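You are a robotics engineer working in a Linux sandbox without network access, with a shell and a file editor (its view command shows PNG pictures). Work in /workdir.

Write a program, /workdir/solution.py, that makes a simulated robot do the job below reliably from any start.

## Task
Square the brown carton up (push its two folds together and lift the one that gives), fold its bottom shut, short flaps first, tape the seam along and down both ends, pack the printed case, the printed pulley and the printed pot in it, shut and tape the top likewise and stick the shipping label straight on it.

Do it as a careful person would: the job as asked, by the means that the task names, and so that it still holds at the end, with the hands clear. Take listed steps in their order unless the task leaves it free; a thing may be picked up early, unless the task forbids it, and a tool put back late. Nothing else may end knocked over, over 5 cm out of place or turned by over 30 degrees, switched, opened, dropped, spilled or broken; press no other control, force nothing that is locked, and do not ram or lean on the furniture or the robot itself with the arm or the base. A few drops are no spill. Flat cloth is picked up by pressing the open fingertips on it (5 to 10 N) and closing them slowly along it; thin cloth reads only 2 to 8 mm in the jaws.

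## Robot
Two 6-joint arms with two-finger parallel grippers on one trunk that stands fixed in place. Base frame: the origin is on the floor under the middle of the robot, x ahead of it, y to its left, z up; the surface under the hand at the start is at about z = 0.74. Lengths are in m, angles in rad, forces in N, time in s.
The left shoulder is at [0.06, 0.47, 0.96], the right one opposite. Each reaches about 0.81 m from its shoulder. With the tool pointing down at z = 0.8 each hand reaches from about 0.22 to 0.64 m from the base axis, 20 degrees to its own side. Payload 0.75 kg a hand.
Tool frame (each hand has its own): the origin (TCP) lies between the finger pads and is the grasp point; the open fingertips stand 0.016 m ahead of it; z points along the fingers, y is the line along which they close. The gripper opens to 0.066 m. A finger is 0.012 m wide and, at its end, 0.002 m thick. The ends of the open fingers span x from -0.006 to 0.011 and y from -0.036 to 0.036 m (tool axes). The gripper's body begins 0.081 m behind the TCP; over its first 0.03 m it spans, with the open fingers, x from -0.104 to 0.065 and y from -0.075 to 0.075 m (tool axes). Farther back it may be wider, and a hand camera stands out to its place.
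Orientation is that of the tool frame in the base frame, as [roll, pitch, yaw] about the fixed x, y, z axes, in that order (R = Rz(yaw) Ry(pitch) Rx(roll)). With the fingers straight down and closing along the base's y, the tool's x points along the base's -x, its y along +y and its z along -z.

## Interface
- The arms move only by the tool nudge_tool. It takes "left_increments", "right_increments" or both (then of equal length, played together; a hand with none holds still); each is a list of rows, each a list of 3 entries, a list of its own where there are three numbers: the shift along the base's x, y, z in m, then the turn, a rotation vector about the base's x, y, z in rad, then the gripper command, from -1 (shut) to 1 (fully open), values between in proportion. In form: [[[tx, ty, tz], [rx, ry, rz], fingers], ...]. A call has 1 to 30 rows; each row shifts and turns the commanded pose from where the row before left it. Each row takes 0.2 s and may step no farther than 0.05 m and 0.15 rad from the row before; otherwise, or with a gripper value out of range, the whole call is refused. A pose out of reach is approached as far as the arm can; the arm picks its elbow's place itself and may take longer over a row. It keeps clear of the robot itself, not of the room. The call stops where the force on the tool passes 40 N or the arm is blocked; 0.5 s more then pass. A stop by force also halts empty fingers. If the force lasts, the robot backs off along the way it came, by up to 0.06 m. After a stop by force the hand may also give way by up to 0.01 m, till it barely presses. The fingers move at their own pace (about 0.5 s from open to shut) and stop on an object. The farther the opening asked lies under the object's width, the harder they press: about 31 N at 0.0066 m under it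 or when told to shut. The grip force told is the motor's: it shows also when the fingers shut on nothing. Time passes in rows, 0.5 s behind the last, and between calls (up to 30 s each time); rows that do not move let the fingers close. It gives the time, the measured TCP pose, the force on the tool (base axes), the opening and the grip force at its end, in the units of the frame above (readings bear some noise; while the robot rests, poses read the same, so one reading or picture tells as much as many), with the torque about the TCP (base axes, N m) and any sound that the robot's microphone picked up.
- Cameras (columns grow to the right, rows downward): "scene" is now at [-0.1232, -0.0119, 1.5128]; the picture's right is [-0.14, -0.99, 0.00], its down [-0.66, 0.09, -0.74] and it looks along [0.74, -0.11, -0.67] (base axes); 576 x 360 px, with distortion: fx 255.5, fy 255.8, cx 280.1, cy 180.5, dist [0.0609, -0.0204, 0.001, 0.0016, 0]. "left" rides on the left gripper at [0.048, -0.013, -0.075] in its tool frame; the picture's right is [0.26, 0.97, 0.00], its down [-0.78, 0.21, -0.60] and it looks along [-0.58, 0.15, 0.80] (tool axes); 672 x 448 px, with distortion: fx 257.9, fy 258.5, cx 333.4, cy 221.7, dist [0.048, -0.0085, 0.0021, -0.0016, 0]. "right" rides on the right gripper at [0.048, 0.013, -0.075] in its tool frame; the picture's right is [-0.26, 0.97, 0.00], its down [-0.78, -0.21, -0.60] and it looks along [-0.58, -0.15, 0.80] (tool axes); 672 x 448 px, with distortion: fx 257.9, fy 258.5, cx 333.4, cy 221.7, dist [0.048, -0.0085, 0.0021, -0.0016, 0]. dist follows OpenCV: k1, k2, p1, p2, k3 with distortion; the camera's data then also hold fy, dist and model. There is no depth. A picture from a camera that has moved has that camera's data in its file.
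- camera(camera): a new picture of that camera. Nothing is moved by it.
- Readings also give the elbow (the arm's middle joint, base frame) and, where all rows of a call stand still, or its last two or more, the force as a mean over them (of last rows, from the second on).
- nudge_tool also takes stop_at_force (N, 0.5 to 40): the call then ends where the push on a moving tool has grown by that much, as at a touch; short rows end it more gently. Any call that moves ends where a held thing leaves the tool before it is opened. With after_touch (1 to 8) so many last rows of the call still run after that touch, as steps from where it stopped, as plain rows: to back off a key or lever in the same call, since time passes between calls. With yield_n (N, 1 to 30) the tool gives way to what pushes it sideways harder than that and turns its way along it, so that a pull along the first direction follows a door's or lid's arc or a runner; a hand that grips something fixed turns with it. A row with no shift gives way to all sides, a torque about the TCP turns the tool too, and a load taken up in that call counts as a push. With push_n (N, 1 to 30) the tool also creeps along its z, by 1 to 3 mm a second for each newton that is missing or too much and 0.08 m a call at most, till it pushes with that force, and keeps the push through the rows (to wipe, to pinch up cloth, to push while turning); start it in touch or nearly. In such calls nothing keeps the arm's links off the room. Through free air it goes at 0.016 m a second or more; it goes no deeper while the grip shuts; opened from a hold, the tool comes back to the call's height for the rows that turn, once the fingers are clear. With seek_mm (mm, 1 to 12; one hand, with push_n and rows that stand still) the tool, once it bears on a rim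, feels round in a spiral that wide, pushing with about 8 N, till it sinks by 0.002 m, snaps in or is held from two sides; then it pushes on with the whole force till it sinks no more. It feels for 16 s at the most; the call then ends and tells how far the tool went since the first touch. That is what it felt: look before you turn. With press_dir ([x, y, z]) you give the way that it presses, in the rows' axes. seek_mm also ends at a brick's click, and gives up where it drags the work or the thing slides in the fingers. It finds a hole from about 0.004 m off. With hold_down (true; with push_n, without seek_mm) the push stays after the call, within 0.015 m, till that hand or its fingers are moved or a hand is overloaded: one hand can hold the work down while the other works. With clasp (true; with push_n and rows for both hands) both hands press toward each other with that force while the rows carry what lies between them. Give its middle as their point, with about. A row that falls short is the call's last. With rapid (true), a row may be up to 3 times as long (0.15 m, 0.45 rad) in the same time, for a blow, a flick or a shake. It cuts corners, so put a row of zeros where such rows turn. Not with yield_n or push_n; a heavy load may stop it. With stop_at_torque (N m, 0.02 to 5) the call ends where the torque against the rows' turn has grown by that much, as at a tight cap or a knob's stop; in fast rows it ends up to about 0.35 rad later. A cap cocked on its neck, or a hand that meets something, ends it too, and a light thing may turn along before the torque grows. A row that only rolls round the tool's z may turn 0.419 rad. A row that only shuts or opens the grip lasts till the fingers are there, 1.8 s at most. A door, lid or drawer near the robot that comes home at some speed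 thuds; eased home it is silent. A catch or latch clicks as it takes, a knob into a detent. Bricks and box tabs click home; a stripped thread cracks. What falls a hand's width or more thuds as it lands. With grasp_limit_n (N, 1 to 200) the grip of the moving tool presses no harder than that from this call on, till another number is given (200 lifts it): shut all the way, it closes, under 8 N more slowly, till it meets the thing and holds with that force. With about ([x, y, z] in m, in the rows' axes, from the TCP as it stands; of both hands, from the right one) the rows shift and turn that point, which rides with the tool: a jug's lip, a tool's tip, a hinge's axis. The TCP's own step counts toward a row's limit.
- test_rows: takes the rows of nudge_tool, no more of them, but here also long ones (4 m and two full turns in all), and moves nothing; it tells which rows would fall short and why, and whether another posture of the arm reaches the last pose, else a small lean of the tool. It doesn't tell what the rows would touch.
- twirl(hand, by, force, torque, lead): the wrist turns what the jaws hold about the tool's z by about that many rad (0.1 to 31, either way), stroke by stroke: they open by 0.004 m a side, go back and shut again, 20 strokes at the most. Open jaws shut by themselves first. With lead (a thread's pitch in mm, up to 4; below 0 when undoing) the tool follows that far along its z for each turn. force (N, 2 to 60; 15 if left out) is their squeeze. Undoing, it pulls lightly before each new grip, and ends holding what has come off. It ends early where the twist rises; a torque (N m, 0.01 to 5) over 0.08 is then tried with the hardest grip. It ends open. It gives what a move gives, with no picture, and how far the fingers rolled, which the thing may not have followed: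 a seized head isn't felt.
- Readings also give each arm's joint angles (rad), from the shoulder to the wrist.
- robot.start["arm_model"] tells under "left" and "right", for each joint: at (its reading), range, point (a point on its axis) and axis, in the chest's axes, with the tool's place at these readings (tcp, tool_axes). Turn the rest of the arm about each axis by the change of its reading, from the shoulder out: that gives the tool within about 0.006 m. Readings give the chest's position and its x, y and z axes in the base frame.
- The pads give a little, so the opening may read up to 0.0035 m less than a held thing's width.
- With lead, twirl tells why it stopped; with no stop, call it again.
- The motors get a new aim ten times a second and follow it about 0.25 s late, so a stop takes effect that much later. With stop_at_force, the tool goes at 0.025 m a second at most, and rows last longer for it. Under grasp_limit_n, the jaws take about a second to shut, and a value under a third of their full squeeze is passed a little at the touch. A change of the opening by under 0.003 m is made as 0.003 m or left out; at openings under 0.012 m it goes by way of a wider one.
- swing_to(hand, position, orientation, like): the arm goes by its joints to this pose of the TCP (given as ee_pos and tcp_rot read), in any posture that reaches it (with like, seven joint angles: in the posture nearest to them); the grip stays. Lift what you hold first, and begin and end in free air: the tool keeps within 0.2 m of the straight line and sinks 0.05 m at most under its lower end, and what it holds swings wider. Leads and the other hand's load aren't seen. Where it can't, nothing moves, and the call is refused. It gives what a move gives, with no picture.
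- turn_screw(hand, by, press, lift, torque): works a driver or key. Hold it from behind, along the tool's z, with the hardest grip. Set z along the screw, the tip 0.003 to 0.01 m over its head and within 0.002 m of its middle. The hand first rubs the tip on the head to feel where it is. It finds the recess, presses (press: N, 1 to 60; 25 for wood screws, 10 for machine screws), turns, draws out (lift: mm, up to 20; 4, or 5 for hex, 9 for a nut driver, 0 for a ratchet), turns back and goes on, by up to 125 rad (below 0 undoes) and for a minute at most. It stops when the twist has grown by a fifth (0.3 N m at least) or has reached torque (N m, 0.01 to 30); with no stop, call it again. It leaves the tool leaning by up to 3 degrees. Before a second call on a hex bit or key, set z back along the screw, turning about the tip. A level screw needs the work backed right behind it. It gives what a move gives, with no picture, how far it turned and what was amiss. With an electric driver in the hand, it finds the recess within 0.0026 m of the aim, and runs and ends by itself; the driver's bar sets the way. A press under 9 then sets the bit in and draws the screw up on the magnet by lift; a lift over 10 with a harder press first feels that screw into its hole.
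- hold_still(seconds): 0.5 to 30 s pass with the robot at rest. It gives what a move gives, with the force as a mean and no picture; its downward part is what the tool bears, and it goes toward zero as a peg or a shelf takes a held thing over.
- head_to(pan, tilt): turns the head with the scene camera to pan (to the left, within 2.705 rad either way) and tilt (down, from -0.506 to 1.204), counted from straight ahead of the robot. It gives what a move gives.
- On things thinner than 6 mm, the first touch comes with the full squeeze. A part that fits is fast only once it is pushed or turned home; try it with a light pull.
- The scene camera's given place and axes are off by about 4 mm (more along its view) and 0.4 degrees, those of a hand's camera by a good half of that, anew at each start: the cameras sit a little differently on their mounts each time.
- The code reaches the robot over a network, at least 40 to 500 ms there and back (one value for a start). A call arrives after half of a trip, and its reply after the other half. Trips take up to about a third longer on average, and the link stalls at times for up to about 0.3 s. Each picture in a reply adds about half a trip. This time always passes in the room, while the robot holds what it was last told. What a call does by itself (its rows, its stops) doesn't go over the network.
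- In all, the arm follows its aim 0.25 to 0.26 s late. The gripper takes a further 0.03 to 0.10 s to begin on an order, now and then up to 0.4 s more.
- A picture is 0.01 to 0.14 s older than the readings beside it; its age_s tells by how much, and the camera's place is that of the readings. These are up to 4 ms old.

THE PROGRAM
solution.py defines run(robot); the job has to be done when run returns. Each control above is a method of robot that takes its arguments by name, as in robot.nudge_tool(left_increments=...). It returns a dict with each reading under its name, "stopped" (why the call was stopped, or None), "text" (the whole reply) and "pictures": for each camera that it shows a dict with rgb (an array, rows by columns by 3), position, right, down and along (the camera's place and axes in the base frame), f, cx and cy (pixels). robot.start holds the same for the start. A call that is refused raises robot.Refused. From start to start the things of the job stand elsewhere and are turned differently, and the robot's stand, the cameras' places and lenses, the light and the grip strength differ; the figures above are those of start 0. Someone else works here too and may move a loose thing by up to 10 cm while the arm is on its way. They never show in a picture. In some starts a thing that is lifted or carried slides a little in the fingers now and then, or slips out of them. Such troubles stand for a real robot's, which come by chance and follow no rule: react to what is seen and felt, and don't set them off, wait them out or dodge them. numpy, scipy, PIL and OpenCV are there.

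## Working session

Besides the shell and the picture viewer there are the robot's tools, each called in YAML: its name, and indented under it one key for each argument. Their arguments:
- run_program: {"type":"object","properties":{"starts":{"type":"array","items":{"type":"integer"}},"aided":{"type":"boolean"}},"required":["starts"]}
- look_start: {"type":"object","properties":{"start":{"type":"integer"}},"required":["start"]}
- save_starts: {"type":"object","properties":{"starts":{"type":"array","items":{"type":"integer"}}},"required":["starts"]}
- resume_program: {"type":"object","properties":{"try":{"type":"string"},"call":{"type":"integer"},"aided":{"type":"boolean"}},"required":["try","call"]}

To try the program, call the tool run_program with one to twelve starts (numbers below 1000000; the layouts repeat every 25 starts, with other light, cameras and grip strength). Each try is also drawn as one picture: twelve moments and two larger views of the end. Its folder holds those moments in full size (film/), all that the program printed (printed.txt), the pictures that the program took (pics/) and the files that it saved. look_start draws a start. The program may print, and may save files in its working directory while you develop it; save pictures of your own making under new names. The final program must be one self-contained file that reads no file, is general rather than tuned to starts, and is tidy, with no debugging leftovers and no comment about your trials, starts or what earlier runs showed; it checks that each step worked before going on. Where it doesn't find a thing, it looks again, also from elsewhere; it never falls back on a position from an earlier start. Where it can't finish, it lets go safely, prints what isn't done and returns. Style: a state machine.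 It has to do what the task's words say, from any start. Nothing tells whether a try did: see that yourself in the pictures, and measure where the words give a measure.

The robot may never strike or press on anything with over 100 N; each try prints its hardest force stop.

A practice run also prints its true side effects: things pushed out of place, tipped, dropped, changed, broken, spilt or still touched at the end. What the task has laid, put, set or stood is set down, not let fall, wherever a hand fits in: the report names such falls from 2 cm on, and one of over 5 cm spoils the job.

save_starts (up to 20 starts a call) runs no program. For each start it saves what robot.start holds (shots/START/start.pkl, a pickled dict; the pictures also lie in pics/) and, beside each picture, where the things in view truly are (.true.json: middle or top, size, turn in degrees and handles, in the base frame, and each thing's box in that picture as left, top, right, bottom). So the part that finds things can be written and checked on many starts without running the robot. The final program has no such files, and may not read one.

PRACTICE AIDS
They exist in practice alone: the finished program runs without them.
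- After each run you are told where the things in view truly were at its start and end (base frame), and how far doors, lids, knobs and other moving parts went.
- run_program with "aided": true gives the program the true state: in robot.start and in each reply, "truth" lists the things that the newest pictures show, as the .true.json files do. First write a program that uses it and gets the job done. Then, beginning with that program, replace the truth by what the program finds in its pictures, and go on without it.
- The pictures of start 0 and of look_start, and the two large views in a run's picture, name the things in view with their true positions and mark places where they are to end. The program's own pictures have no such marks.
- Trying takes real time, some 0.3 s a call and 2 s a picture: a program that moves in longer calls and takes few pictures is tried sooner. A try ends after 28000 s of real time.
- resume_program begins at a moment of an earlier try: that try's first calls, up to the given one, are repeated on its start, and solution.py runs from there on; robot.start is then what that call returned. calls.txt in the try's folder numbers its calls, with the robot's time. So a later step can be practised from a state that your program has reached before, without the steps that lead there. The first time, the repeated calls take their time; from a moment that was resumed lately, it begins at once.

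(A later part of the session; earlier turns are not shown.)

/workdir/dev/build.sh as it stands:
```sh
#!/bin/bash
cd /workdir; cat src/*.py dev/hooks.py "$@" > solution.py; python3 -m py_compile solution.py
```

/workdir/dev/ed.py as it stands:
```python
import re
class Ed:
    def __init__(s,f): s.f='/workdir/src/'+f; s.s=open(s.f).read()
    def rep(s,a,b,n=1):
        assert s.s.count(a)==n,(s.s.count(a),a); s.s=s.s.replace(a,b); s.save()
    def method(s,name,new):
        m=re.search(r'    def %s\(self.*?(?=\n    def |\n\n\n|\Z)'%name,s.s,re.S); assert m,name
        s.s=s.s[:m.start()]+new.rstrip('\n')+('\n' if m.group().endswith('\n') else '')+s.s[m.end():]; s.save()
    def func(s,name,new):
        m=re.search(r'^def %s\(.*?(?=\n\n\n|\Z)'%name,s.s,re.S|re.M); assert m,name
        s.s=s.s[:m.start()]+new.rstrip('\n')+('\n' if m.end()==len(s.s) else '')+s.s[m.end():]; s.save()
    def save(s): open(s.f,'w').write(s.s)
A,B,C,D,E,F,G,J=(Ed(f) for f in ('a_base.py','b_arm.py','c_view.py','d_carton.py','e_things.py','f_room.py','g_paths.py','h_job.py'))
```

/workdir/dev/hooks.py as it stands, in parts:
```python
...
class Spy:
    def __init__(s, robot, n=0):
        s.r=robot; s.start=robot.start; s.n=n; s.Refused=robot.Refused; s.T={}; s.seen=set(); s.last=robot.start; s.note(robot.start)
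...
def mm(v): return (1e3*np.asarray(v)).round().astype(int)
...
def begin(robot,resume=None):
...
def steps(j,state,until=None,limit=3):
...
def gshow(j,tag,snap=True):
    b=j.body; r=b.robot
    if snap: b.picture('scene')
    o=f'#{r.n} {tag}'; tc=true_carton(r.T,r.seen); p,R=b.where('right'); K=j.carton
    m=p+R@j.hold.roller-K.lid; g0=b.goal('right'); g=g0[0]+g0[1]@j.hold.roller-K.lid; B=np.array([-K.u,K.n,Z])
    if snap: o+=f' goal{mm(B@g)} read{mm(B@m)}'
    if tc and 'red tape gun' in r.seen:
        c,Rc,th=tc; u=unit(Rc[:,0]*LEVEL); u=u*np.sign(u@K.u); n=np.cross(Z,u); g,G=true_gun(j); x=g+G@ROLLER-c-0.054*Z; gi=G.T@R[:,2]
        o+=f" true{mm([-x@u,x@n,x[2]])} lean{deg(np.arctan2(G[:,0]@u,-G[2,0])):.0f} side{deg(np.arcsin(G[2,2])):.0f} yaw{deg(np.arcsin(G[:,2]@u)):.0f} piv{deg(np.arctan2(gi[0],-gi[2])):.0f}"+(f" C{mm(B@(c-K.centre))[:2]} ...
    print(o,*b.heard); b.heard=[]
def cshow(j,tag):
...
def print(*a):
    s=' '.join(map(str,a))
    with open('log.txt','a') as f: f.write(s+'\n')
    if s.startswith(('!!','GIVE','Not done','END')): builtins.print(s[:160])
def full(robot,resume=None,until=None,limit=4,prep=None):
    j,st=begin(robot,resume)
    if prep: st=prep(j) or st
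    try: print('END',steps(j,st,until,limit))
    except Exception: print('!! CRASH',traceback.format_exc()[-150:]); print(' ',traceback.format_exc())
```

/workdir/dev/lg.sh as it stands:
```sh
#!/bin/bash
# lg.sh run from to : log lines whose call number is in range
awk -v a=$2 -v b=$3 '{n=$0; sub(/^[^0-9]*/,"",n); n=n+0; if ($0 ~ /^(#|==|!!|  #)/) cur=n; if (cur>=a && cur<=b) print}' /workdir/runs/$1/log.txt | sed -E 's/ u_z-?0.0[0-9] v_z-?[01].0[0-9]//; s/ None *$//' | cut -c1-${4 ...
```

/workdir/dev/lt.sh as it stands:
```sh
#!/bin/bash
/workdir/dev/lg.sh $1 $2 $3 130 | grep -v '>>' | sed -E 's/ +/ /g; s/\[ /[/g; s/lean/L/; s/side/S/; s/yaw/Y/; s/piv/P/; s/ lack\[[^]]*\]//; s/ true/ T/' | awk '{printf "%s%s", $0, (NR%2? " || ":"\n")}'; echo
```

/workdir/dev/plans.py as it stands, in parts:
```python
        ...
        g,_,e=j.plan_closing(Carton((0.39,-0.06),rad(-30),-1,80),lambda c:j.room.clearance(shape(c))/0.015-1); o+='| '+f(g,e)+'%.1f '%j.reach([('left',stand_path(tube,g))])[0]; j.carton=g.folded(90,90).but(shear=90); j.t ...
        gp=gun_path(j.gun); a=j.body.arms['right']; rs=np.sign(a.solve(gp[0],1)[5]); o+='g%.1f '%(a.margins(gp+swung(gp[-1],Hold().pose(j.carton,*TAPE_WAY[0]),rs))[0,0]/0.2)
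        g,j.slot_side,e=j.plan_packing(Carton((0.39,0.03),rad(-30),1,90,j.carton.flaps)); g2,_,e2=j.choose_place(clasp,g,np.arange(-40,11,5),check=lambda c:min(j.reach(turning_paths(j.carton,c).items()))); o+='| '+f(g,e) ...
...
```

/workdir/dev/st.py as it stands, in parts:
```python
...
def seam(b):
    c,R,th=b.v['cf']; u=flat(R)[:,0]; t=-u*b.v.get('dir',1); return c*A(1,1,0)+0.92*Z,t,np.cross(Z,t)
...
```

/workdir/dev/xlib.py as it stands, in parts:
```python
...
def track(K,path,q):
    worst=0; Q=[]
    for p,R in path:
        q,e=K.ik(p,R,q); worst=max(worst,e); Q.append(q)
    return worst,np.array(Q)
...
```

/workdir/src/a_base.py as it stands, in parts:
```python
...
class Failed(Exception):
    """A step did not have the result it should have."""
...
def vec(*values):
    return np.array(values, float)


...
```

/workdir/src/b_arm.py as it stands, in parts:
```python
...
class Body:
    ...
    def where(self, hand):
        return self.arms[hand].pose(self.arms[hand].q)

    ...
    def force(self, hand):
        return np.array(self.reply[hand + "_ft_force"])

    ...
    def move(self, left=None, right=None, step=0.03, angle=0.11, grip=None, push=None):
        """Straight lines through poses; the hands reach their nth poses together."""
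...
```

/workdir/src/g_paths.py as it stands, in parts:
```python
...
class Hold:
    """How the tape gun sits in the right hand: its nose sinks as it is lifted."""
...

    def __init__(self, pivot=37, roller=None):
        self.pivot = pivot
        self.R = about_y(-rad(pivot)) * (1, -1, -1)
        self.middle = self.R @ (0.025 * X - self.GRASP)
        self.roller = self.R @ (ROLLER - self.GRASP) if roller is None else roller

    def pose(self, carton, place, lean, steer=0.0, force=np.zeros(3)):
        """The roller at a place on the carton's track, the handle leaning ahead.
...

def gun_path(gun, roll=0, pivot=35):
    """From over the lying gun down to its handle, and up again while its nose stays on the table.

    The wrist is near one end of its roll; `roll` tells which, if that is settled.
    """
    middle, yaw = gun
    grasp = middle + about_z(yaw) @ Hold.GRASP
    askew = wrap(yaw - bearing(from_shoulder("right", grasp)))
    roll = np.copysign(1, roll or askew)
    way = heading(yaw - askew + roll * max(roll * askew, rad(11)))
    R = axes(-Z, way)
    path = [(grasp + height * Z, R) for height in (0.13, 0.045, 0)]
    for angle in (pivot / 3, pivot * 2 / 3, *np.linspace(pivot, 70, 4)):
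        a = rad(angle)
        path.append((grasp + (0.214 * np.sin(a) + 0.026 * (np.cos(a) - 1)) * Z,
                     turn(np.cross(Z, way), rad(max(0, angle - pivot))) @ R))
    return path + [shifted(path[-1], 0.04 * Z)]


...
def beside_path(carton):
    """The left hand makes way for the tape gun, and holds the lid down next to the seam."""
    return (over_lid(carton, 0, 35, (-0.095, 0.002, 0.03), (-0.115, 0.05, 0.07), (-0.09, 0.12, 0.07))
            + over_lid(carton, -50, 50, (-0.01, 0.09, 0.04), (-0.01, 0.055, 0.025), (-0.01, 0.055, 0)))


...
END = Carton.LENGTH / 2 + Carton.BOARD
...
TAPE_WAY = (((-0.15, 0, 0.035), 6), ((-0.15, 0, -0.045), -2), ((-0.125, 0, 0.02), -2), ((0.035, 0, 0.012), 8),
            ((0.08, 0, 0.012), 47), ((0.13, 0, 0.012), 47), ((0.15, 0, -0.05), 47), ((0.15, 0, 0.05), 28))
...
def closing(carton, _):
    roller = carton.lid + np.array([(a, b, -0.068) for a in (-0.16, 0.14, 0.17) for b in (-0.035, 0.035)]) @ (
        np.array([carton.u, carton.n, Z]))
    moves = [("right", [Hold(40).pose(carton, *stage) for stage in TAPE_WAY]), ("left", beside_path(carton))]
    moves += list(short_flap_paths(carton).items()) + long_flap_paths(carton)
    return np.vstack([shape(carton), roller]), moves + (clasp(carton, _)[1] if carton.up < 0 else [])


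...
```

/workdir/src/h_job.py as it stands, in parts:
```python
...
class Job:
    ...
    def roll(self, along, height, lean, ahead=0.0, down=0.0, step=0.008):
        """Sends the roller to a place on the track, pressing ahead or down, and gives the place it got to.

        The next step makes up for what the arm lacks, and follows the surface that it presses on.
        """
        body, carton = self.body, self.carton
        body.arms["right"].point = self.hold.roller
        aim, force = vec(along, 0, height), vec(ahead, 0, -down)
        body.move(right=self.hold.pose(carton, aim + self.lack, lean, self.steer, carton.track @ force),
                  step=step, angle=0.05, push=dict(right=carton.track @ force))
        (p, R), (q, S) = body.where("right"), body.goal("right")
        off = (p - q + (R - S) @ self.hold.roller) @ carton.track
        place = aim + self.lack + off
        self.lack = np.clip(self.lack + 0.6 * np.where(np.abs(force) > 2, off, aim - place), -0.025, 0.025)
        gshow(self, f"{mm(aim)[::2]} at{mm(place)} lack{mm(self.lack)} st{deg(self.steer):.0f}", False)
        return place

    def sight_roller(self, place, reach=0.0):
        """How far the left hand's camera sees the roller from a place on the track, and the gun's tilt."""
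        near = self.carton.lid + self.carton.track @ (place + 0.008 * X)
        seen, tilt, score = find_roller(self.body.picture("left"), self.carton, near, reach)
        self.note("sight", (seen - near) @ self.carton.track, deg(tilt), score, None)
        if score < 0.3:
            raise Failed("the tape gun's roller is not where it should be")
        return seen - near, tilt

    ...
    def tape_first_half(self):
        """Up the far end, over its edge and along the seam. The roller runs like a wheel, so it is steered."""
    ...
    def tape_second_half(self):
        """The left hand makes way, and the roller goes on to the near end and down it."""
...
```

```bash
cd /workdir; export OMP_NUM_THREADS=1; python3 - <<'E'
exec(open('/workdir/dev/ed.py').read())
G.rep("(0.214 * np.sin(a) + 0.026 * (np.cos(a) - 1))","(0.21 * np.sin(a) - 0.019)")
G.rep("def gun_path(gun, roll=0, pivot=35):","def gun_path(gun, roll=0, pivot=34):")
G.rep("def __init__(self, pivot=37, roller=None):","def __init__(self, pivot=35, roller=None):")
G.rep("Hold(40).pose","Hold().pose")
J.rep('''        body.arms["right"].point = self.hold.roller
''','''        body.arms["right"].point, body.heard = self.hold.roller, []
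''')
J.rep('''    def sight_roller(self''','''    def meet_wall(self, start, height, lean):
        """Steps the roller up to an end wall till tape is heard to run off. Gives the place at which it bears well."""
        way = -np.sign(start)
        self.roll(start, height, lean, step=0.02)
        self.roll(start, height, lean)
        for along in start + way * np.arange(0.003, 0.05, 0.003):
            self.roll(along, height, lean)
            if "rip" in self.body.heard:
                return along + 0.004 * way
        raise Failed("the tape does not take on the carton's end")

    def sight_roller(self''')
E
sed -i 's/    print(o,\*b.heard); b.heard=\[\]/    print(o,*b.heard)/' dev/hooks.py
grep -n "==" runs/107_start4/log.txt | head -12
cat > /tmp/y.py <<'E'
def run(robot):
    j,st=begin(robot,('107_start4',112)); b=j.body
    steps(j,st,'tape_first_half')
    wall=j.meet_wall(-0.148,-0.047,-2)
    for h in (-0.038,-0.028,-0.019,-0.01,0.0,0.01,0.018): j.roll(wall,h,-2)
    j.roll(wall+0.014,0.018,0)
    place=j.roll(wall+0.014,0.012,0,0.5,8)
    for k,along in enumerate(np.arange(-0.095,0.045,0.01)):
        if k%3==1:
            aside=j.sight_roller(vec(place[0],0,0.012))[0]@j.carton.n; j.steer=np.clip(-aside/0.06,-0.14,0.14)
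        place=j.roll(along,0.012,4+100*along*(along>-0.04),0.5,10); print('   F',(b.force('right')@j.carton.track).round(1),mm(j.lack))
    print('END')
E
dev/build.sh /tmp/y.py
```

```text
3:== #29 t=44 place_flat
5:== #29 t=44 open_up
25:== #58 t=102 stand_up
35:== #80 t=145 place_open
37:== #80 t=145 fold_short
45:== #91 t=166 recover
46:== #98 t=183 take_stock
49:== #100 t=183 fold_long
58:== #117 t=213 take_gun
62:== #132 t=246 aim_gun
68:== #137 t=249 tape_first_half
92:== #160 t=274 tape_second_half
```

```bash
cd /workdir; sed -i "s/'107_start4',112/'107_start4',117/" /tmp/y.py; dev/build.sh /tmp/y.py; dev/lt.sh 107_start4 137 160
```

```text
#137 sight [0 2 1] -0.541 1.17 || == #137 t=249 tape_first_half
#138 [-150 -38] at[-152 0 -34] st0 T[-146 8 -36] L-1 S0 Y-5 P32 || #139 [-145 -38] at[-144 0 -43] st0 T[-138 2 -43] L-1 S1 Y-1 P31
#140 [-126 -38] at[-131 -2 -38] st0 T[-128 2 -41] L1 S-0 Y0 P32 rip || #141 [-126 -34] at[-130 0 -31] st0 T[-129 3 -35] L2 S0 Y2 P32 rip
#142 [-126 -22] at[-129 0 -22] st0 T[-129 5 -25] L1 S0 Y1 P32 || #143 [-126 -10] at[-129 0 -12] st0 T[-128 5 -16] L0 S0 Y-1 P32 rip
#144 [-126 -4] at[-128 0 -5] st0 T[-128 5 -10] L0 S0 Y-1 P32 || #145 [-126 0] at[-127 1 1] st0 T[-129 4 -3] L1 S0 Y1 P32
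#146 [-126 4] at[-122 2 9] st0 T[-122 1 4] L-0 S0 Y5 P31 || #147 [-126 8] at[-121 2 9] st0 T[-120 2 5] L-1 S0 Y3 P31
#148 [-126 12] at[-118 1 13] st0 T[-117 8 8] L-1 S-1 Y-3 P33 || #149 [-100 13] at[-90 1 13] st0 T[-77 8 10] L-2 S-1 Y-1 P33
#150 [-95 12] at[-94 -4 15] st0 T[-93 0 9] L1 S-0 Y2 P33 rip || #151 sight [0 0 0] -1.62 0.707
#152 [-70 12] at[-75 -4 13] st-1 T[-72 1 9] L6 S-0 Y3 P33 rip || #153 sight [0 1 0] -0.541 0.695
#154 [-35 12] at[-36 -4 14] st-2 T[-35 3 9] L3 S-0 Y2 P33 rip || #155 sight [0 0 0] 0 0.725
#156 [0 12] at[-2 1 14] st-1 T[-1 5 10] L6 S0 Y4 P33 || #157 sight [0 6 0] -1.08 0.659
#158 [35 12] at[34 -1 13] st-8 T[38 6 9] L9 S-0 Y8 P33 || #159 sight [0 4 0] 0.541 0.772
#160 [35 12] at[37 0 13] st-7 T[41 7 10] L8 S-0 Y7 P33 || == #160 t=274 tape_second_half
```

resume_program:
  try: "runs/107_start4"
  call: 117
  aided: true

```text
start 4: the program ran to its end; ended at 293 s after 62 calls; force stops 0; side effects: carton back bottom is still touched; carton front bottom is still touched; pc gun is still touched; picture: runs/111_start4/film.png
truly, at the start (base frame, m): brown carton middle [0.431, -0.067, 0.742], turned -106.0 degrees; printed case middle [0.461, 0.16, 0.763], turned -84.0 degrees; brown carton inside top [0.388, -0.055, 0.818], turned -106.0 degrees; printed pulley middle [0.556, 0.16, 0.764], turned -90.0 degrees; printed pot middle [0.651, 0.16, 0.769], turned -90.0 degrees; shipping label middle [0.61, -0.289, 0.815], turned -94.0 degrees; brown carton back wall middle [0.39, -0.211, 0.751], turned to 178.0 degrees (shut 90.0, open 0.0); brown carton back bottom flap middle [0.305, -0.187, 0.751], turned to 0.0 degrees (shut 90.0, open 0.0); brown carton back top flap middle [0.476, -0.235, 0.751],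 turned to 0.0 degrees (shut 90.0, open 0.0); brown carton left bottom flap middle [0.358, -0.01, 0.748], turned to 0.0 degrees (shut 90.0, open 0.0); brown carton front bottom flap middle [0.345, -0.043, 0.742], turned to 0.0 degrees (shut 90.0, open 0.0); brown carton left wall middle [0.44, -0.033, 0.748], turned to 2.0 degrees (shut 90.0, open 0.0); brown carton front top flap middle [0.516, -0.091, 0.742], turned to 0.0 degrees (shut 90.0, open 0.0); brown carton left top flap middle [0.522, -0.056, 0.748], turned to 0.0 degrees (shut 90.0, open 0.0); parts board middle [0.556, 0.16, 0.744], turned -90.0 degrees; label feeder middle [0.636, -0.291, 0.777], turned -94.0 degrees
truly, at the end (base frame, m): brown carton middle [0.356, -0.189, 0.866], turned -31.0 degrees; printed case middle [0.461, 0.16, 0.763], turned -84.0 degrees; brown carton inside top [0.396, -0.123, 0.911], turned -31.0 degrees; printed pulley middle [0.556, 0.16, 0.764], turned -90.0 degrees; printed pot middle [0.651, 0.16, 0.769], turned -90.0 degrees; shipping label middle [0.61, -0.289, 0.815], turned -94.0 degrees; brown carton left bottom flap middle [0.334, -0.087, 0.908], turned to 98.1 degrees (shut 90.0, open 0.0); brown carton left wall middle [0.302, -0.066, 0.866], turned to 88.2 degrees (shut 90.0, open 0.0); red tape gun middle [0.379, -0.104, 1.077], turned -19.0 degrees; brown carton front bottom flap middle [0.376, -0.156, 0.917], turned to 90.6 degrees (shut 90.0, open 0.0); brown carton back bottom flap middle [0.42, -0.092, 0.917], turned to 90.5 degrees (shut 90.0, open 0.0); brown carton back wall middle [0.439, -0.06, 0.866], turned to 91.8 degrees (shut 90.0, open 0.0); brown carton left top flap middle [0.302, -0.066, 0.781], turned to -0.0 degrees (shut 90.0,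 open 0.0); brown carton front top flap middle [0.357, -0.187, 0.778], turned to 3.2 degrees (shut 90.0, open 0.0); brown carton right wall middle [0.493, -0.182, 0.866], turned to 88.2 degrees (shut 90.0, open 0.0); parts board middle [0.556, 0.16, 0.744], turned -90.0 degrees
truly, parts that move: brown carton back wall turns from 90 (shut) to 0 (open) degrees: 178 at the start, 45 to 178 on the way, 91.8 at the end; brown carton back bottom flap turns from 90 (shut) to 0 (open) degrees: 0 at the start, -10 to 90.5 on the way, 90.5 at the end; brown carton back top flap turns from 90 (shut) to 0 (open) degrees: 0 at the start, -0.2 to 3.8 on the way, 0.1 at the end; brown carton left bottom flap turns from 90 (shut) to 0 (open) degrees: 0 at the start, 0 to 172 on the way, 98.1 at the end; brown carton front bottom flap turns from 90 (shut) to 0 (open) degrees: 0 at the start, -2.5 to 90.6 on the way, 90.6 at the end; brown carton left wall turns from 90 (shut) to 0 (open) degrees: 2 at the start, 2 to 135 on the way, 88.2 at the end; brown carton front top flap turns from 90 (shut) to 0 (open) degrees: 0 at the start, -0.8 to 4.2 on the way, 3.2 at the end; brown carton left top flap turns from 90 (shut) to 0 (open) degrees: 0 at the start, 0 to 0 on the way, -0 at the end
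END
```

```bash
cd /workdir; dev/lt.sh 111_start4 117 200
```

```text
#120 gun [5 -8 0] -2.36 [0.456, -0.481, 0.769] -2 || #122 gun [-1 0 0] -2.44 [0.456, -0.481, 0.769] -2
#124 gun width 0.0235 13 || == #134 t=249 aim_gun
#135 seam C[390 -124]y-31s79 0.379 T:[397 -125 866] y-31 s88 B98/94/91/90 || #136 [-150 35] at[-147 2 36] st0 T[-146 -11 33] L8 S1 Y2 P34
#137 sight [0 -15 1] 1.62 0.725 || #138 [-150 35] at[-150 0 40] st0 T[-148 3 37] L8 S-1 Y3 P34
#139 sight [0 2 -1] -1.08 0.731 || == #139 t=252 tape_first_half
#140 [-148 -47] at[-151 1 -45] st0 T[-147 6 -47] L-0 S-1 Y-1 P35 || #141 [-148 -47] at[-149 1 -47] st0 T[-145 0 -50] L-1 S-0 Y3 P34
#142 [-145 -47] at[-144 1 -51] st0 T[-138 2 -53] L-1 S0 Y1 P34 || #143 [-142 -47] at[-140 -2 -50] st0 T[-134 1 -52] L-1 S-0 Y1 P34
#144 [-139 -47] at[-137 -2 -50] st0 T[-133 1 -52] L-1 S0 Y1 P35 || #145 [-136 -47] at[-137 1 -47] st0 T[-134 2 -49] L-1 S-0 Y3 P34
#146 [-133 -47] at[-134 1 -44] st0 T[-130 1 -48] L-1 S0 Y3 P34 || #147 [-130 -47] at[-134 0 -47] st0 T[-129 3 -49] L-0 S-0 Y-0 P34
#148 [-127 -47] at[-134 -1 -46] st0 T[-129 0 -49] L0 S0 Y2 P34 || #149 [-124 -47] at[-132 -1 -47] st0 T[-127 5 -49] L1 S-1 Y-0 P35
#150 [-121 -47] at[-127 -1 -48] st0 T[-129 3 -51] L3 S-1 Y1 P35 rip || #151 [-117 -38] at[-125 -4 -39] st0 T[-129 7 -44] L5 S-2 Y-1 P36
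#152 [-117 -28] at[-122 -1 -29] st0 T[-128 8 -34] L6 S-2 Y2 P36 rip || #153 [-117 -19] at[-119 -1 -20] st0 T[-129 10 -24] L7 S-2 Y-1 P36
#154 [-117 -10] at[-118 0 -10] st0 T[-129 10 -15] L7 S-2 Y2 P36 rip || #155 [-117 0] at[-114 3 6] st0 T[-125 10 0] L7 S-2 Y4 P36 rip
#156 [-117 10] at[-104 3 15] st0 T[-117 13 9] L6 S-3 Y0 P36 || #157 [-117 18] at[-102 3 18] st0 T[-101 15 13] L0 S-3 Y-3 P37
#158 [-103 18] at[-96 1 15] st0 T[-92 8 11] L1 S-2 Y2 P36 || #159 [-103 12] at[-95 -1 14] st0 T[-97 5 10] L2 S-2 Y2 P36
#160 [-95 12] at[-95 -3 14] st0 T[-92 5 10] L6 S-2 Y1 P36 ||  F [-8.4 8.1 7.3] [-3 0 1]
#161 sight [0 4 0] -2.16 0.69 || #162 [-85 12] at[-89 -2 14] st-4 T[-87 5 10] L7 S-1 Y6 P36 rip
 F [4.1 -8. 0.9] [0 1 1] || #163 [-75 12] at[-77 -3 13] st-4 T[-75 5 10] L7 S-1 Y4 P36
 F [-7.3 7.5 7.7] [1 3 1] || #164 [-65 12] at[-67 0 14] st-4 T[-64 7 10] L7 S-1 Y6 P36 rip
 F [-7.4 7.5 7.1] [2 3 1] || #165 sight [0 6 0] -1.08 0.728
#166 [-55 12] at[-54 -1 13] st-6 T[-51 7 10] L6 S-1 Y8 P36 rip ||  F [-5. 5.6 4.7] [1 4 1]
#167 [-45 12] at[-45 0 13] st-6 T[-41 9 10] L6 S-1 Y7 P36 ||  F [-7.3 7.4 7. ] [1 4 1]
#168 [-35 12] at[-36 1 13] st-6 T[-34 9 10] L3 S-1 Y7 P36 rip ||  F [3.6 -7. 1.5] [2 4 1]
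#169 sight [0 6 0] -0.541 0.755 || #170 [-25 12] at[-24 1 14] st-6 T[-23 10 9] L4 S-1 Y4 P36
 F [-7.3 7.8 7. ] [1 3 2] || #171 [-15 12] at[-14 -1 13] st-6 T[-12 4 10] L5 S-0 Y9 P35 rip
 F [-6.1 6.8 6.7] [0 4 1] || #172 [-5 12] at[-6 -1 13] st-6 T[-2 4 9] L6 S0 Y8 P35
 F [-6. 9.2 7. ] [1 5 1] || #173 sight [0 4 0] 0 0.709
#174 [5 12] at[5 0 12] st-4 T[8 9 10] L6 S-1 Y3 P36 rip ||  F [-5.6 8.1 6. ] [0 5 1]
#175 [15 12] at[16 1 12] st-4 T[20 9 10] L7 S-1 Y4 P36 rip ||  F [-5.5 8.6 7.4] [0 4 1]
#176 [25 12] at[25 1 13] st-4 T[31 8 10] L8 S-1 Y5 P36 ||  F [-4.6 8.6 7.4] [0 4 1]
#177 sight [0 6 0] -0.541 0.718 || #178 [35 12] at[34 0 12] st-6 T[39 9 9] L9 S-1 Y5 P36 rip
 F [-3.7 9.4 7. ] [0 4 0] || #179 [45 12] at[47 0 12] st-6 T[52 8 9] L9 S-1 Y6 P36
 F [-2.6 7.8 6.8] [-1 4 0] || END
```

```bash
cd /workdir; export OMP_NUM_THREADS=1; python3 - <<'E'
exec(open('/workdir/dev/ed.py').read())
J.method('meet_wall','''    def tape_wall(self, start, heights, lean):
        """Steps the roller up to an end wall till tape is heard to run off, and rolls it through these heights.

        Pressed much harder than that, the gun would twist out of the fingers. Gives the place along the track.
        """
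        way = -np.sign(start)
        place, free = self.roll(start, heights[0], lean, step=0.015), self.lack[0]
        for along in start + way * np.arange(0, 0.05, 0.003):
            if "rip" in self.body.heard or way * (self.lack[0] - free) > 0.018:
                break
            place = self.roll(along, heights[0], lean)
        for height in heights[1:]:
            self.roll(place[0] + 0.002 * way, height, lean)
        return place[0]

    def tape_lid(self, stop):
        """Rolls on along the seam in short steps. Where no tape is heard to run off, goes back and presses harder."""
        force = 10
        while self.along < stop:
            self.along += 0.01
            lean = np.interp(self.along, (-0.04, 0.04, 0.07), (4, 8, 47))
            place = self.roll(self.along, 0.012, lean, 0.5, force)
            if "rip" in self.body.heard:
                self.laid = self.along
            elif self.along - self.laid > 0.035 and force < 14:
                self.along, force = self.laid - 0.005, force + 2
        return place
''')
J.method('tape_first_half','''    def tape_first_half(self):
        """Up the far end, over its edge and along the seam. The left hand's camera keeps the roller on its track."""
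        body, across = self.body, self.carton.n
        wall = self.tape_wall(-0.148, (-0.047, -0.038, -0.028, -0.019, -0.01, 0, 0.01, 0.018), -2)
        self.roll(wall + 0.018, 0.018, 0)
        self.along = self.laid = wall + 0.01
        for stop in (self.along + 0.005, -0.075, -0.05, -0.025, 0, 0.028):
            place = self.tape_lid(max(stop, self.along + 0.005))
            aside = self.sight_roller(vec(place[0], 0, 0.012))[0] @ across
            self.steer = np.clip(-aside / 0.07, -0.12, 0.12)
            self.hold.roller = self.hold.roller + 0.4 * aside * across @ body.where("right")[1]
        return "tape_second_half"
''')
J.method('tape_second_half','''    def tape_second_half(self):
        """The left hand makes way, and the roller goes on to the near end and down it."""
        body, carton = self.body, self.carton
        path = beside_path(carton)
        body.move(left=path[0], push=dict(left=0 * Z))
        body.move(left=path[1:-1], grip=dict(left=-1))
        body.move(left=path[-1], step=0.012, push=dict(left=-14 * Z))
        level, follow = self.tape_lid(0.075)[2], self.lack[2]
        for along in np.arange(0.09, END + 0.045, 0.007):
            self.lack[2] = follow
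            if self.roll(along, 0.012, 47, 0.5, 9)[2] < level - 0.006:
                break
        else:
            raise Failed("the roller does not go over the edge")
        self.lack[::2], self.steer = 0, 0.0
        self.roll(END + 0.03, -0.005, 47)
        wall = self.tape_wall(END + 0.03, (-0.028, -0.018, -0.01, -0.028, -0.038, -0.047), 47)
        self.roll(wall + 0.025, -0.047, 47)
        body.move(right=[self.hold.pose(carton, *stage) for stage in TAPE_WAY[-2:]], step=0.015)
        gshow(self, "off")
        return "put_gun"
''')
E
cat > /tmp/x.py <<'E'
def run(robot): full(robot,until='turn_over',limit=3)
E
dev/build.sh /tmp/x.py
```

```text
(no output)
```

run_program:
  starts: [10,11,12,13,14,16]
  aided: true

```text
start 10: the program ran to its end; ended at 407 s after 242 calls; force stops 0; side effects: none; picture: runs/112_start10/film.png
truly, at the start (base frame, m): brown carton middle [0.49, -0.045, 0.742], turned -98.0 degrees; printed case middle [0.5, 0.238, 0.763], turned 17.0 degrees; brown carton inside top [0.446, -0.039, 0.818], turned -98.0 degrees; printed pulley middle [0.482, 0.331, 0.764], turned 11.0 degrees; printed pot middle [0.463, 0.424, 0.769], turned 11.0 degrees; shipping label middle [0.656, -0.229, 0.815], turned -115.0 degrees; parts board middle [0.482, 0.331, 0.744], turned 11.0 degrees; brown carton left bottom flap middle [0.411, 0.002, 0.748], turned to 0.0 degrees (shut 90.0, open 0.0); brown carton left wall middle [0.495, -0.01, 0.748], turned to 2.0 degrees (shut 90.0, open 0.0); brown carton back bottom flap middle [0.381, -0.181, 0.751], turned to 0.0 degrees (shut 90.0, open 0.0); brown carton front bottom flap middle [0.402, -0.033, 0.742], turned to 0.0 degrees (shut 90.0, open 0.0);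 brown carton left top flap middle [0.579, -0.022, 0.748], turned to 0.0 degrees (shut 90.0, open 0.0); brown carton back wall middle [0.469, -0.194, 0.751], turned to 178.0 degrees (shut 90.0, open 0.0); brown carton front top flap middle [0.578, -0.058, 0.742], turned to 0.0 degrees (shut 90.0, open 0.0); brown carton back top flap middle [0.557, -0.206, 0.751], turned to 0.0 degrees (shut 90.0, open 0.0)
truly, at the end (base frame, m): brown carton middle [0.366, -0.135, 0.866], turned -27.0 degrees; printed case middle [0.5, 0.238, 0.763], turned 17.0 degrees; brown carton inside top [0.402, -0.067, 0.911], turned -27.0 degrees; printed pulley middle [0.482, 0.331, 0.764], turned 11.0 degrees; printed pot middle [0.463, 0.424, 0.769], turned 11.0 degrees; shipping label middle [0.656, -0.229, 0.815], turned -115.0 degrees; red tape gun middle [0.473, -0.428, 0.769], turned 11.0 degrees; brown carton front bottom flap middle [0.384, -0.101, 0.917], turned to 90.4 degrees (shut 90.0, open 0.0)
truly, parts that move: brown carton left bottom flap turns from 90 (shut) to 0 (open) degrees: 0 at the start, 0 to 172 on the way, 94.9 at the end; brown carton left wall turns from 90 (shut) to 0 (open) degrees: 2 at the start, 2 to 135 on the way, 87.5 at the end; brown carton back bottom flap turns from 90 (shut) to 0 (open) degrees: 0 at the start, -8.9 to 90.5 on the way, 90.4 at the end; brown carton front bottom flap turns from 90 (shut) to 0 (open) degrees: 0 at the start, -8.1 to 90.6 on the way, 90.4 at the end; brown carton left top flap turns from 90 (shut) to 0 (open) degrees: 0 at the start, 0 to 0 on the way, 0 at the end; brown carton back wall turns from 90 (shut) to 0 (open) degrees: 178 at the start, 45 to 178 on the way, 92.5 at the end; brown carton front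 top flap turns from 90 (shut) to 0 (open) degrees: 0 at the start, -1.1 to 4.3 on the way, 1 at the end; brown carton back top flap turns from 90 (shut) to 0 (open) degrees: 0 at the start, 0 to 4.4 on the way, 0.7 at the end
END turn_over

start 11: the program ran to its end; ended at 438 s after 239 calls; force stops 0; side effects: none; picture: runs/112_start11/film.png
truly, at the start (base frame, m): brown carton middle [0.369, -0.047, 0.742], turned -83.0 degrees; printed case middle [0.399, 0.246, 0.763], turned -71.0 degrees; brown carton inside top [0.325, -0.052, 0.818], turned -83.0 degrees; printed pulley middle [0.491, 0.268, 0.764], turned -77.0 degrees; printed pot middle [0.583, 0.29, 0.769], turned -77.0 degrees; shipping label middle [0.557, -0.312, 0.815], turned -107.0 degrees; brown carton left wall middle [0.365, -0.012, 0.748], turned to 2.0 degrees (shut 90.0, open 0.0); brown carton front bottom flap middle [0.281, -0.058, 0.742], turned to 0.0 degrees (shut 90.0, open 0.0); brown carton left bottom flap middle [0.281, -0.023, 0.748], turned to 0.0 degrees (shut 90.0, open 0.0); brown carton back wall middle [0.389, -0.195, 0.751], turned to 178.0 degrees (shut 90.0, open 0.0); brown carton back bottom flap middle [0.301, -0.207, 0.751], turned to 0.0 degrees (shut 90.0, open 0.0); brown carton left top flap middle [0.449, -0.001, 0.748], turned to 0.0 degrees (shut 90.0, open 0.0); brown carton front top flap middle [0.458, -0.035, 0.742], turned to 0.0 degrees (shut 90.0, open 0.0); brown carton back top flap middle [0.477, -0.184, 0.751], turned to 0.0 degrees (shut 90.0, open 0.0); parts board middle [0.491, 0.268, 0.744], turned -77.0 degrees; label feeder middle [0.582, -0.319, 0.777], turned -107.0 degrees
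truly, at the end (base frame, m): brown carton middle [0.353, -0.122, 0.866], turned -26.0 degrees; printed case middle [0.399, 0.246, 0.763], turned -71.0 degrees; brown carton inside top [0.386, -0.053, 0.911], turned -26.0 degrees; printed pulley middle [0.491, 0.268, 0.764], turned -77.0 degrees; printed pot middle [0.583, 0.29, 0.769], turned -77.0 degrees; shipping label middle [0.557, -0.312, 0.815], turned -107.0 degrees; red tape gun middle [0.442, -0.513, 0.769], turned 4.0 degrees; brown carton front bottom flap middle [0.369, -0.088, 0.917], turned to 90.3 degrees (shut 90.0, open 0.0)
truly, parts that move: brown carton left wall turns from 90 (shut) to 0 (open) degrees: 2 at the start, 2 to 135 on the way, 87.4 at the end; brown carton front bottom flap turns from 90 (shut) to 0 (open) degrees: 0 at the start, -5.6 to 90.6 on the way, 90.3 at the end; brown carton left bottom flap turns from 90 (shut) to 0 (open) degrees: 0 at the start, 0 to 172 on the way, 95.9 at the end; brown carton back wall turns from 90 (shut) to 0 (open) degrees: 178 at the start, 45 to 178 on the way, 92.6 at the end; brown carton back bottom flap turns from 90 (shut) to 0 (open) degrees: 0 at the start, -6.9 to 90.5 on the way, 90.4 at the end; brown carton left top flap turns from 90 (shut) to 0 (open) degrees: 0 at the start, 0 to 0 on the way, 0 at the end; brown carton front top flap turns from 90 (shut) to 0 (open) degrees: 0 at the start, -0.9 to 3.8 on the way, 1.9 at the end; brown carton back top flap turns from 90 (shut) to 0 (open) degrees: 0 at the start, -0.4 to 3.2 on the way, 0.1 at the end
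END turn_over

start 12: the program ran to its end; ended at 565 s after 312 calls; force stops 0; side effects: none; picture: runs/112_start12/film.png
truly, at the start (base frame, m): printed case middle [0.42, 0.242, 0.763], turned -52.0 degrees; brown carton inside top [0.43, -0.074, 0.818], turned -115.0 degrees; printed pulley middle [0.5, 0.291, 0.764], turned -58.0 degrees; printed pot middle [0.581, 0.341, 0.769], turned -58.0 degrees; shipping label middle [0.598, -0.322, 0.815], turned -92.0 degrees; brown carton back bottom flap middle [0.325, -0.19, 0.751], turned to 0.0 degrees (shut 90.0, open 0.0); brown carton back wall middle [0.406, -0.229, 0.751], turned to 178.0 degrees (shut 90.0, open 0.0); brown carton front bottom flap middle [0.39, -0.055, 0.742], turned to 0.0 degrees (shut 90.0, open 0.0); brown carton left bottom flap middle [0.409, -0.025, 0.748], turned to 0.0 degrees (shut 90.0, open 0.0); brown carton left wall middle [0.485, -0.062, 0.748], turned to 2.0 degrees (shut 90.0, open 0.0); brown carton back top flap middle [0.486, -0.267, 0.751], turned to 0.0 degrees (shut 90.0, open 0.0); brown carton front top flap middle [0.55, -0.132, 0.742], turned to 0.0 degrees (shut 90.0, open 0.0); brown carton left top flap middle [0.562, -0.098, 0.748], turned to 0.0 degrees (shut 90.0, open 0.0); label feeder middle [0.624, -0.323, 0.777], turned -92.0 degrees; parts board middle [0.5, 0.291, 0.744], turned -58.0 degrees; red tape gun middle [0.427, -0.513, 0.769], turned 1.0 degrees
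truly, at the end (base frame, m): brown carton middle [0.337, -0.097, 0.866], turned -24.0 degrees; printed case middle [0.42, 0.242, 0.763], turned -52.0 degrees; brown carton inside top [0.368, -0.027, 0.911], turned -24.0 degrees; printed pulley middle [0.5, 0.291, 0.764], turned -58.0 degrees; printed pot middle [0.581, 0.341, 0.769], turned -58.0 degrees; shipping label middle [0.598, -0.322, 0.815], turned -92.0 degrees; red tape gun middle [0.434, -0.516, 0.769], turned 0.0 degrees
truly, parts that move: brown carton back bottom flap turns from 90 (shut) to 0 (open) degrees: 0 at the start, -11.1 to 90.5 on the way, 90.5 at the end; brown carton back wall turns from 90 (shut) to 0 (open) degrees: 178 at the start, 45 to 178 on the way, 92.6 at the end; brown carton front bottom flap turns from 90 (shut) to 0 (open) degrees: 0 at the start, -11.2 to 90.5 on the way, 90.4 at the end; brown carton left bottom flap turns from 90 (shut) to 0 (open) degrees: 0 at the start, -1.7 to 172 on the way, 95.9 at the end; brown carton left wall turns from 90 (shut) to 0 (open) degrees: 2 at the start, 2 to 135 on the way, 87.4 at the end; brown carton back top flap turns from 90 (shut) to 0 (open) degrees: 0 at the start, -1.1 to 6 on the way, -0.6 at the end; brown carton front top flap turns from 90 (shut) to 0 (open) degrees: 0 at the start, -2 to 4.6 on the way, 0.7 at the end; brown carton left top flap turns from 90 (shut) to 0 (open) degrees: 0 at the start, 0 to 0 on the way, 0 at the end
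END turn_over

start 13: the program ran to its end; ended at 2316 s after 1430 calls; force stops 1, the hardest at 40 N; side effects: none; picture: runs/112_start13/film.png
truly, at the start (base frame, m): brown carton middle [0.439, -0.042, 0.742], turned -91.0 degrees; printed case middle [0.345, 0.264, 0.763], turned -98.0 degrees; brown carton inside top [0.394, -0.041, 0.818], turned -91.0 degrees; printed pulley middle [0.437, 0.24, 0.764], turned -104.0 degrees; printed pot middle [0.529, 0.216, 0.769], turned -105.0 degrees; shipping label middle [0.614, -0.248, 0.815], turned -102.0 degrees; brown carton front bottom flap middle [0.35, -0.04, 0.742], turned to 0.0 degrees (shut 90.0, open 0.0); brown carton left bottom flap middle [0.355, -0.005, 0.748], turned to 0.0 degrees (shut 90.0, open 0.0); brown carton back bottom flap middle [0.347, -0.19, 0.751], turned to 0.0 degrees (shut 90.0, open 0.0); brown carton left wall middle [0.44, -0.007, 0.748], turned to 2.0 degrees (shut 90.0, open 0.0); brown carton back wall middle [0.436, -0.191, 0.751], turned to 178.0 degrees (shut 90.0, open 0.0); parts board middle [0.437, 0.24, 0.744], turned -105.0 degrees; brown carton left top flap middle [0.525, -0.008, 0.748], turned to 0.0 degrees (shut 90.0, open 0.0); brown carton front top flap middle [0.528, -0.044, 0.742], turned to 0.0 degrees (shut 90.0, open 0.0); brown carton back top flap middle [0.524, -0.193, 0.751], turned to 0.0 degrees (shut 90.0, open 0.0)
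truly, at the end (base frame, m): brown carton middle [0.339, -0.141, 0.866], turned -27.0 degrees; printed case middle [0.345, 0.264, 0.763], turned -98.0 degrees; brown carton inside top [0.375, -0.073, 0.911], turned -27.0 degrees; printed pulley middle [0.437, 0.24, 0.764], turned -104.0 degrees; printed pot middle [0.529, 0.217, 0.769], turned -104.0 degrees; shipping label middle [0.614, -0.248, 0.815], turned -102.0 degrees; brown carton front bottom flap middle [0.357, -0.107, 0.917], turned to 90.3 degrees (shut 90.0, open 0.0); brown carton right bottom flap middle [0.444, -0.107, 0.91], turned to 95.1 degrees (shut 90.0, open 0.0)
truly, parts that move: brown carton front bottom flap turns from 90 (shut) to 0 (open) degrees: 0 at the start, -3.9 to 91 on the way, 90.3 at the end; brown carton left bottom flap turns from 90 (shut) to 0 (open) degrees: 0 at the start, 0 to 172 on the way, 95.4 at the end; brown carton back bottom flap turns from 90 (shut) to 0 (open) degrees: 0 at the start, -4.1 to 90.9 on the way, 90.4 at the end; brown carton left wall turns from 90 (shut) to 0 (open) degrees: 2 at the start, 2 to 135 on the way, 87.4 at the end; brown carton back wall turns from 90 (shut) to 0 (open) degrees: 178 at the start, 45 to 178 on the way, 92.6 at the end; brown carton left top flap turns from 90 (shut) to 0 (open) degrees: 0 at the start, -0.4 to 0 on the way, 0 at the end; brown carton front top flap turns from 90 (shut) to 0 (open) degrees: 0 at the start, -1.3 to 3.2 on the way, 0.9 at the end; brown carton back top flap turns from 90 (shut) to 0 (open) degrees: 0 at the start, -0.4 to 3.7 on the way, -0.3 at the end
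!! FAILED 55 open_up an arm was stopped: stopped in row 3 (left hand): the force on the tool passed its limit at 40 N (the readings are from after the stop); th
GIVE UP fold_long
END None

start 14: the program ran to its end; ended at 1611 s after 1169 calls; force stops 0; side effects: none; picture: runs/112_start14/film.png
truly, at the start (base frame, m): brown carton middle [0.499, 0.014, 0.742], turned -101.0 degrees; printed case middle [0.545, 0.397, 0.763], turned 150.0 degrees; brown carton inside top [0.455, 0.022, 0.818], turned -101.0 degrees; printed pulley middle [0.489, 0.32, 0.764], turned 144.0 degrees; printed pot middle [0.433, 0.243, 0.769], turned 144.0 degrees; shipping label middle [0.654, -0.265, 0.815], turned -90.0 degrees; brown carton back bottom flap middle [0.383, -0.116, 0.751], turned to 0.0 degrees (shut 90.0, open 0.0); brown carton back wall middle [0.47, -0.134, 0.751], turned to 178.0 degrees (shut 90.0, open 0.0); parts board middle [0.489, 0.32, 0.744], turned 144.0 degrees; brown carton front bottom flap middle [0.412, 0.031, 0.742], turned to 0.0 degrees (shut 90.0, open 0.0); brown carton left bottom flap middle [0.422, 0.064, 0.748], turned to 0.0 degrees (shut 90.0, open 0.0); brown carton back top flap middle [0.557, -0.151, 0.751], turned to 0.0 degrees (shut 90.0, open 0.0); brown carton left wall middle [0.506, 0.048, 0.748], turned to 2.0 degrees (shut 90.0, open 0.0); brown carton front top flap middle [0.586, -0.003, 0.742], turned to 0.0 degrees (shut 90.0, open 0.0); brown carton left top flap middle [0.589, 0.032, 0.748], turned to 0.0 degrees (shut 90.0, open 0.0); red tape gun middle [0.495, -0.424, 0.769], turned 0.0 degrees
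truly, at the end (base frame, m): brown carton middle [0.359, -0.14, 0.866], turned -31.0 degrees; printed case middle [0.545, 0.397, 0.763], turned 150.0 degrees; brown carton inside top [0.398, -0.074, 0.911], turned -31.0 degrees; printed pulley middle [0.489, 0.32, 0.764], turned 144.0 degrees; printed pot middle [0.433, 0.243, 0.769], turned 144.0 degrees; shipping label middle [0.654, -0.265, 0.815], turned -90.0 degrees; brown carton front bottom flap middle [0.378, -0.108, 0.917], turned to 90.4 degrees (shut 90.0, open 0.0); brown carton right bottom flap middle [0.465, -0.112, 0.912], turned to 91.5 degrees (shut 90.0, open 0.0)
truly, parts that move: brown carton back bottom flap turns from 90 (shut) to 0 (open) degrees: 0 at the start, -4.8 to 90.4 on the way, 90.3 at the end; brown carton back wall turns from 90 (shut) to 0 (open) degrees: 178 at the start, 45 to 178 on the way, 92.6 at the end; brown carton front bottom flap turns from 90 (shut) to 0 (open) degrees: 0 at the start, -4.5 to 90.6 on the way, 90.4 at the end; brown carton left bottom flap turns from 90 (shut) to 0 (open) degrees: 0 at the start, 0 to 172 on the way, 91.6 at the end; brown carton back top flap turns from 90 (shut) to 0 (open) degrees: 0 at the start, -0.9 to 4.1 on the way, 0 at the end; brown carton left wall turns from 90 (shut) to 0 (open) degrees: 2 at the start, 2 to 135 on the way, 87.4 at the end; brown carton front top flap turns from 90 (shut) to 0 (open) degrees: 0 at the start, -2.7 to 3.7 on the way, 0.1 at the end; brown carton left top flap turns from 90 (shut) to 0 (open) degrees: 0 at the start, 0 to 0 on the way, -0 at the end
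!! FAILED 1131 take_gun the right arm cannot reach there
!! FAILED 1160 take_gun the right arm cannot reach there
GIVE UP fold_long
END None

start 16: the program ran to its end; ended at 620 s after 404 calls; force stops 1, the hardest at 42 N; side effects: carton back bottom is still touched; carton front bottom is still touched; picture: runs/112_start16/film.png
truly, at the start (base frame, m): brown carton middle [0.377, -0.08, 0.742], turned -107.0 degrees; printed case middle [0.445, 0.197, 0.763], turned 55.0 degrees; brown carton inside top [0.334, -0.066, 0.818], turned -107.0 degrees; printed pulley middle [0.373, 0.259, 0.764], turned 49.0 degrees; printed pot middle [0.302, 0.322, 0.769], turned 49.0 degrees; shipping label middle [0.559, -0.331, 0.815], turned -90.0 degrees; brown carton left wall middle [0.387, -0.046, 0.748], turned to 2.0 degrees (shut 90.0, open 0.0); brown carton front top flap middle [0.462, -0.106, 0.742], turned to 0.0 degrees (shut 90.0, open 0.0); brown carton left top flap middle [0.468, -0.071, 0.748], turned to 0.0 degrees (shut 90.0, open 0.0); brown carton back wall middle [0.332, -0.223, 0.751], turned to 178.0 degrees (shut 90.0, open 0.0); brown carton back top flap middle [0.417, -0.249, 0.751], turned to 0.0 degrees (shut 90.0, open 0.0); brown carton front bottom flap middle [0.292, -0.053, 0.742], turned to 0.0 degrees (shut 90.0, open 0.0); brown carton left bottom flap middle [0.306, -0.021, 0.748], turned to 0.0 degrees (shut 90.0, open 0.0); brown carton back bottom flap middle [0.247, -0.196, 0.751], turned to 0.0 degrees (shut 90.0, open 0.0); label feeder middle [0.585, -0.331, 0.777], turned -90.0 degrees; parts board middle [0.373, 0.259, 0.744], turned 49.0 degrees
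truly, at the end (base frame, m): brown carton middle [0.333, -0.134, 0.866], turned -31.0 degrees; printed case middle [0.445, 0.197, 0.763], turned 55.0 degrees; brown carton inside top [0.372, -0.068, 0.911], turned -31.0 degrees; printed pulley middle [0.373, 0.259, 0.764], turned 49.0 degrees; printed pot middle [0.302, 0.322, 0.769], turned 49.0 degrees; shipping label middle [0.559, -0.331, 0.815], turned -90.0 degrees; brown carton left bottom flap middle [0.31, -0.033, 0.91], turned to 95.1 degrees (shut 90.0, open 0.0); brown carton left wall middle [0.279, -0.012, 0.866], turned to 87.4 degrees (shut 90.0, open 0.0); brown carton front bottom flap middle [0.352, -0.101, 0.917], turned to 90.4 degrees (shut 90.0, open 0.0); brown carton back bottom flap middle [0.397, -0.038, 0.917], turned to 90.4 degrees (shut 90.0, open 0.0); brown carton back wall middle [0.417, -0.005, 0.866], turned to 92.6 degrees (shut 90.0, open 0.0); brown carton left top flap middle [0.279, -0.012, 0.781], turned to 0.0 degrees (shut 90.0, open 0.0); brown carton front top flap middle [0.334, -0.132, 0.778], turned to 2.7 degrees (shut 90.0, open 0.0); red tape gun middle [0.397, -0.414, 0.827], turned 70.0 degrees; label feeder middle [0.585, -0.331, 0.777], turned -90.0 degrees; parts board middle [0.373, 0.259, 0.744], turned 49.0 degrees
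truly, parts that move: brown carton left wall turns from 90 (shut) to 0 (open) degrees: 2 at the start, 2 to 135 on the way, 87.4 at the end; brown carton front top flap turns from 90 (shut) to 0 (open) degrees: 0 at the start, -0.9 to 4.5 on the way, 2.7 at the end; brown carton left top flap turns from 90 (shut) to 0 (open) degrees: 0 at the start, 0 to 0 on the way, 0 at the end; brown carton back wall turns from 90 (shut) to 0 (open) degrees: 178 at the start, 45 to 178 on the way, 92.6 at the end; brown carton back top flap turns from 90 (shut) to 0 (open) degrees: 0 at the start, -0.8 to 3.6 on the way, -0.8 at the end; brown carton front bottom flap turns from 90 (shut) to 0 (open) degrees: 0 at the start, -2.5 to 90.6 on the way, 90.4 at the end; brown carton left bottom flap turns from 90 (shut) to 0 (open) degrees: 0 at the start, 0 to 172 on the way, 95.1 at the end; brown carton back bottom flap turns from 90 (shut) to 0 (open) degrees: 0 at the start, -6.4 to 90.5 on the way, 90.4 at the end
!! FAILED 39 open_up an arm was stopped: stopped in row 1 (right hand): the force on the tool passed its limit at 42 N (the readings are from after the stop); t
!! FAILED 237 put_gun an arm was stopped: stopped in row 1 (right hand): the held thing left the tool; the commanded pose is now the measured one
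!! FAILED 373 put_gun an arm was stopped: stopped in row 30 (right hand): the held thing left the tool; the commanded pose is now the measured one
!! FAILED 404 take_gun the tape gun is not under the hand
GIVE UP recover
END None
```

```bash
cd /workdir; cat > dev/tapes.sh <<'E'
for r in "$@"; do grep -h " tape \[" $r/log.txt | sed -E "s/ T:.*//; s/ +/ /g; s/^/${r##*t} /" | head -4; done
E
chmod +x dev/tapes.sh; dev/tapes.sh runs/112_*; dev/lt.sh 112_start13 235 275
```

```text
10 #242 tape [24 22 27 25 26 25 24 24 25 25 24 23 23 26 31 26] 
11 #239 tape [15 15 25 25 25 25 26 25 24 24 23 24 23 24 11 22] 
12 #312 tape [23 20 25 24 25 24 24 24 23 24 24 24 22 23 30 26] 
13 #267 tape [ 0 0 1 7 26 26 26 25 25 25 25 24 24 25 3 0] 
13 #414 tape [20 18 26 26 26 25 25 25 25 24 24 24 24 25 5 0] 
13 #560 tape [19 17 28 25 26 26 26 25 25 25 25 25 24 24 8 1] 
13 #705 tape [19 20 27 26 26 26 26 25 25 26 25 24 24 24 8 0] 
14 #235 tape [ 2 0 9 26 26 25 26 26 24 25 25 26 25 25 2 1] 
14 #382 tape [ 2 20 8 26 26 26 26 26 25 25 25 26 25 26 3 0] 
14 #528 tape [ 1 18 10 26 25 26 25 26 26 25 26 25 25 24 2 0] 
14 #673 tape [ 2 17 10 26 26 25 25 26 26 26 25 26 24 24 1 0] 
#235 [111 -28] at[116 1 -29] st0 T[124 -2 -39] L43 S-3 Y-1 P30 || #236 [108 -28] at[111 1 -26] st0 T[124 -3 -39] L42 S-3 Y-1 P30 snap
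#237 [105 -28] at[108 1 -27] st0 T[126 -4 -44] L39 S-3 Y-2 P30 || #238 [102 -28] at[105 1 -27] st0 T[125 -4 -44] L39 S-3 Y-2 P30
#239 [99 -28] at[101 0 -31] st0 T[124 -4 -51] L37 S-4 Y-3 P29 || #240 [96 -28] at[98 1 -29] st0 T[127 -5 -52] L36 S-4 Y-4 P28
#241 [96 -18] at[95 -2 -24] st0 T[129 -7 -48] L34 S-4 Y-6 P28 || #242 [96 -10] at[95 -1 -14] st0 T[129 -8 -38] L34 S-4 Y-7 P28
#243 [96 -28] at[93 1 -20] st0 T[129 -5 -45] L34 S-5 Y-7 P28 || #244 [96 -38] at[94 1 -33] st0 T[128 -5 -59] L35 S-5 Y-6 P28
#245 [96 -47] at[97 3 -41] st0 T[132 -4 -67] L35 S-5 Y-6 P28 || #246 [123 -47] at[112 -4 -48] st0 T[145 -12 -75] L36 S-4 Y-7 P28
#248 off goal[144 0 52] read[139 0 55] T[178 -1 37] L19 S-3 Y-5 P30 C[-2 -8]y-1 || == #248 t=447 put_gun
== #262 t=480 check_tape || #266 see C[371 -58]y-27s88 0.481 
#267 feeder [623 -246 815] 1.3 || #267 tape [0 0 1 7 26 26 26 25 25 25 25 24 24 25 3 0] 
== #267 t=489 fold_long || #273 check [1 0 0] 0.23 0.504 T:[369 -64 866] y-28 s88 B96/98/90/91
#275 far l:lag[-1 0 0] F[-4 10 -2] r:lag[-1 1 0] F[-4 -6 -2] T:[369 -64 866] y-28 s88 B96/98/90/91 || 
```

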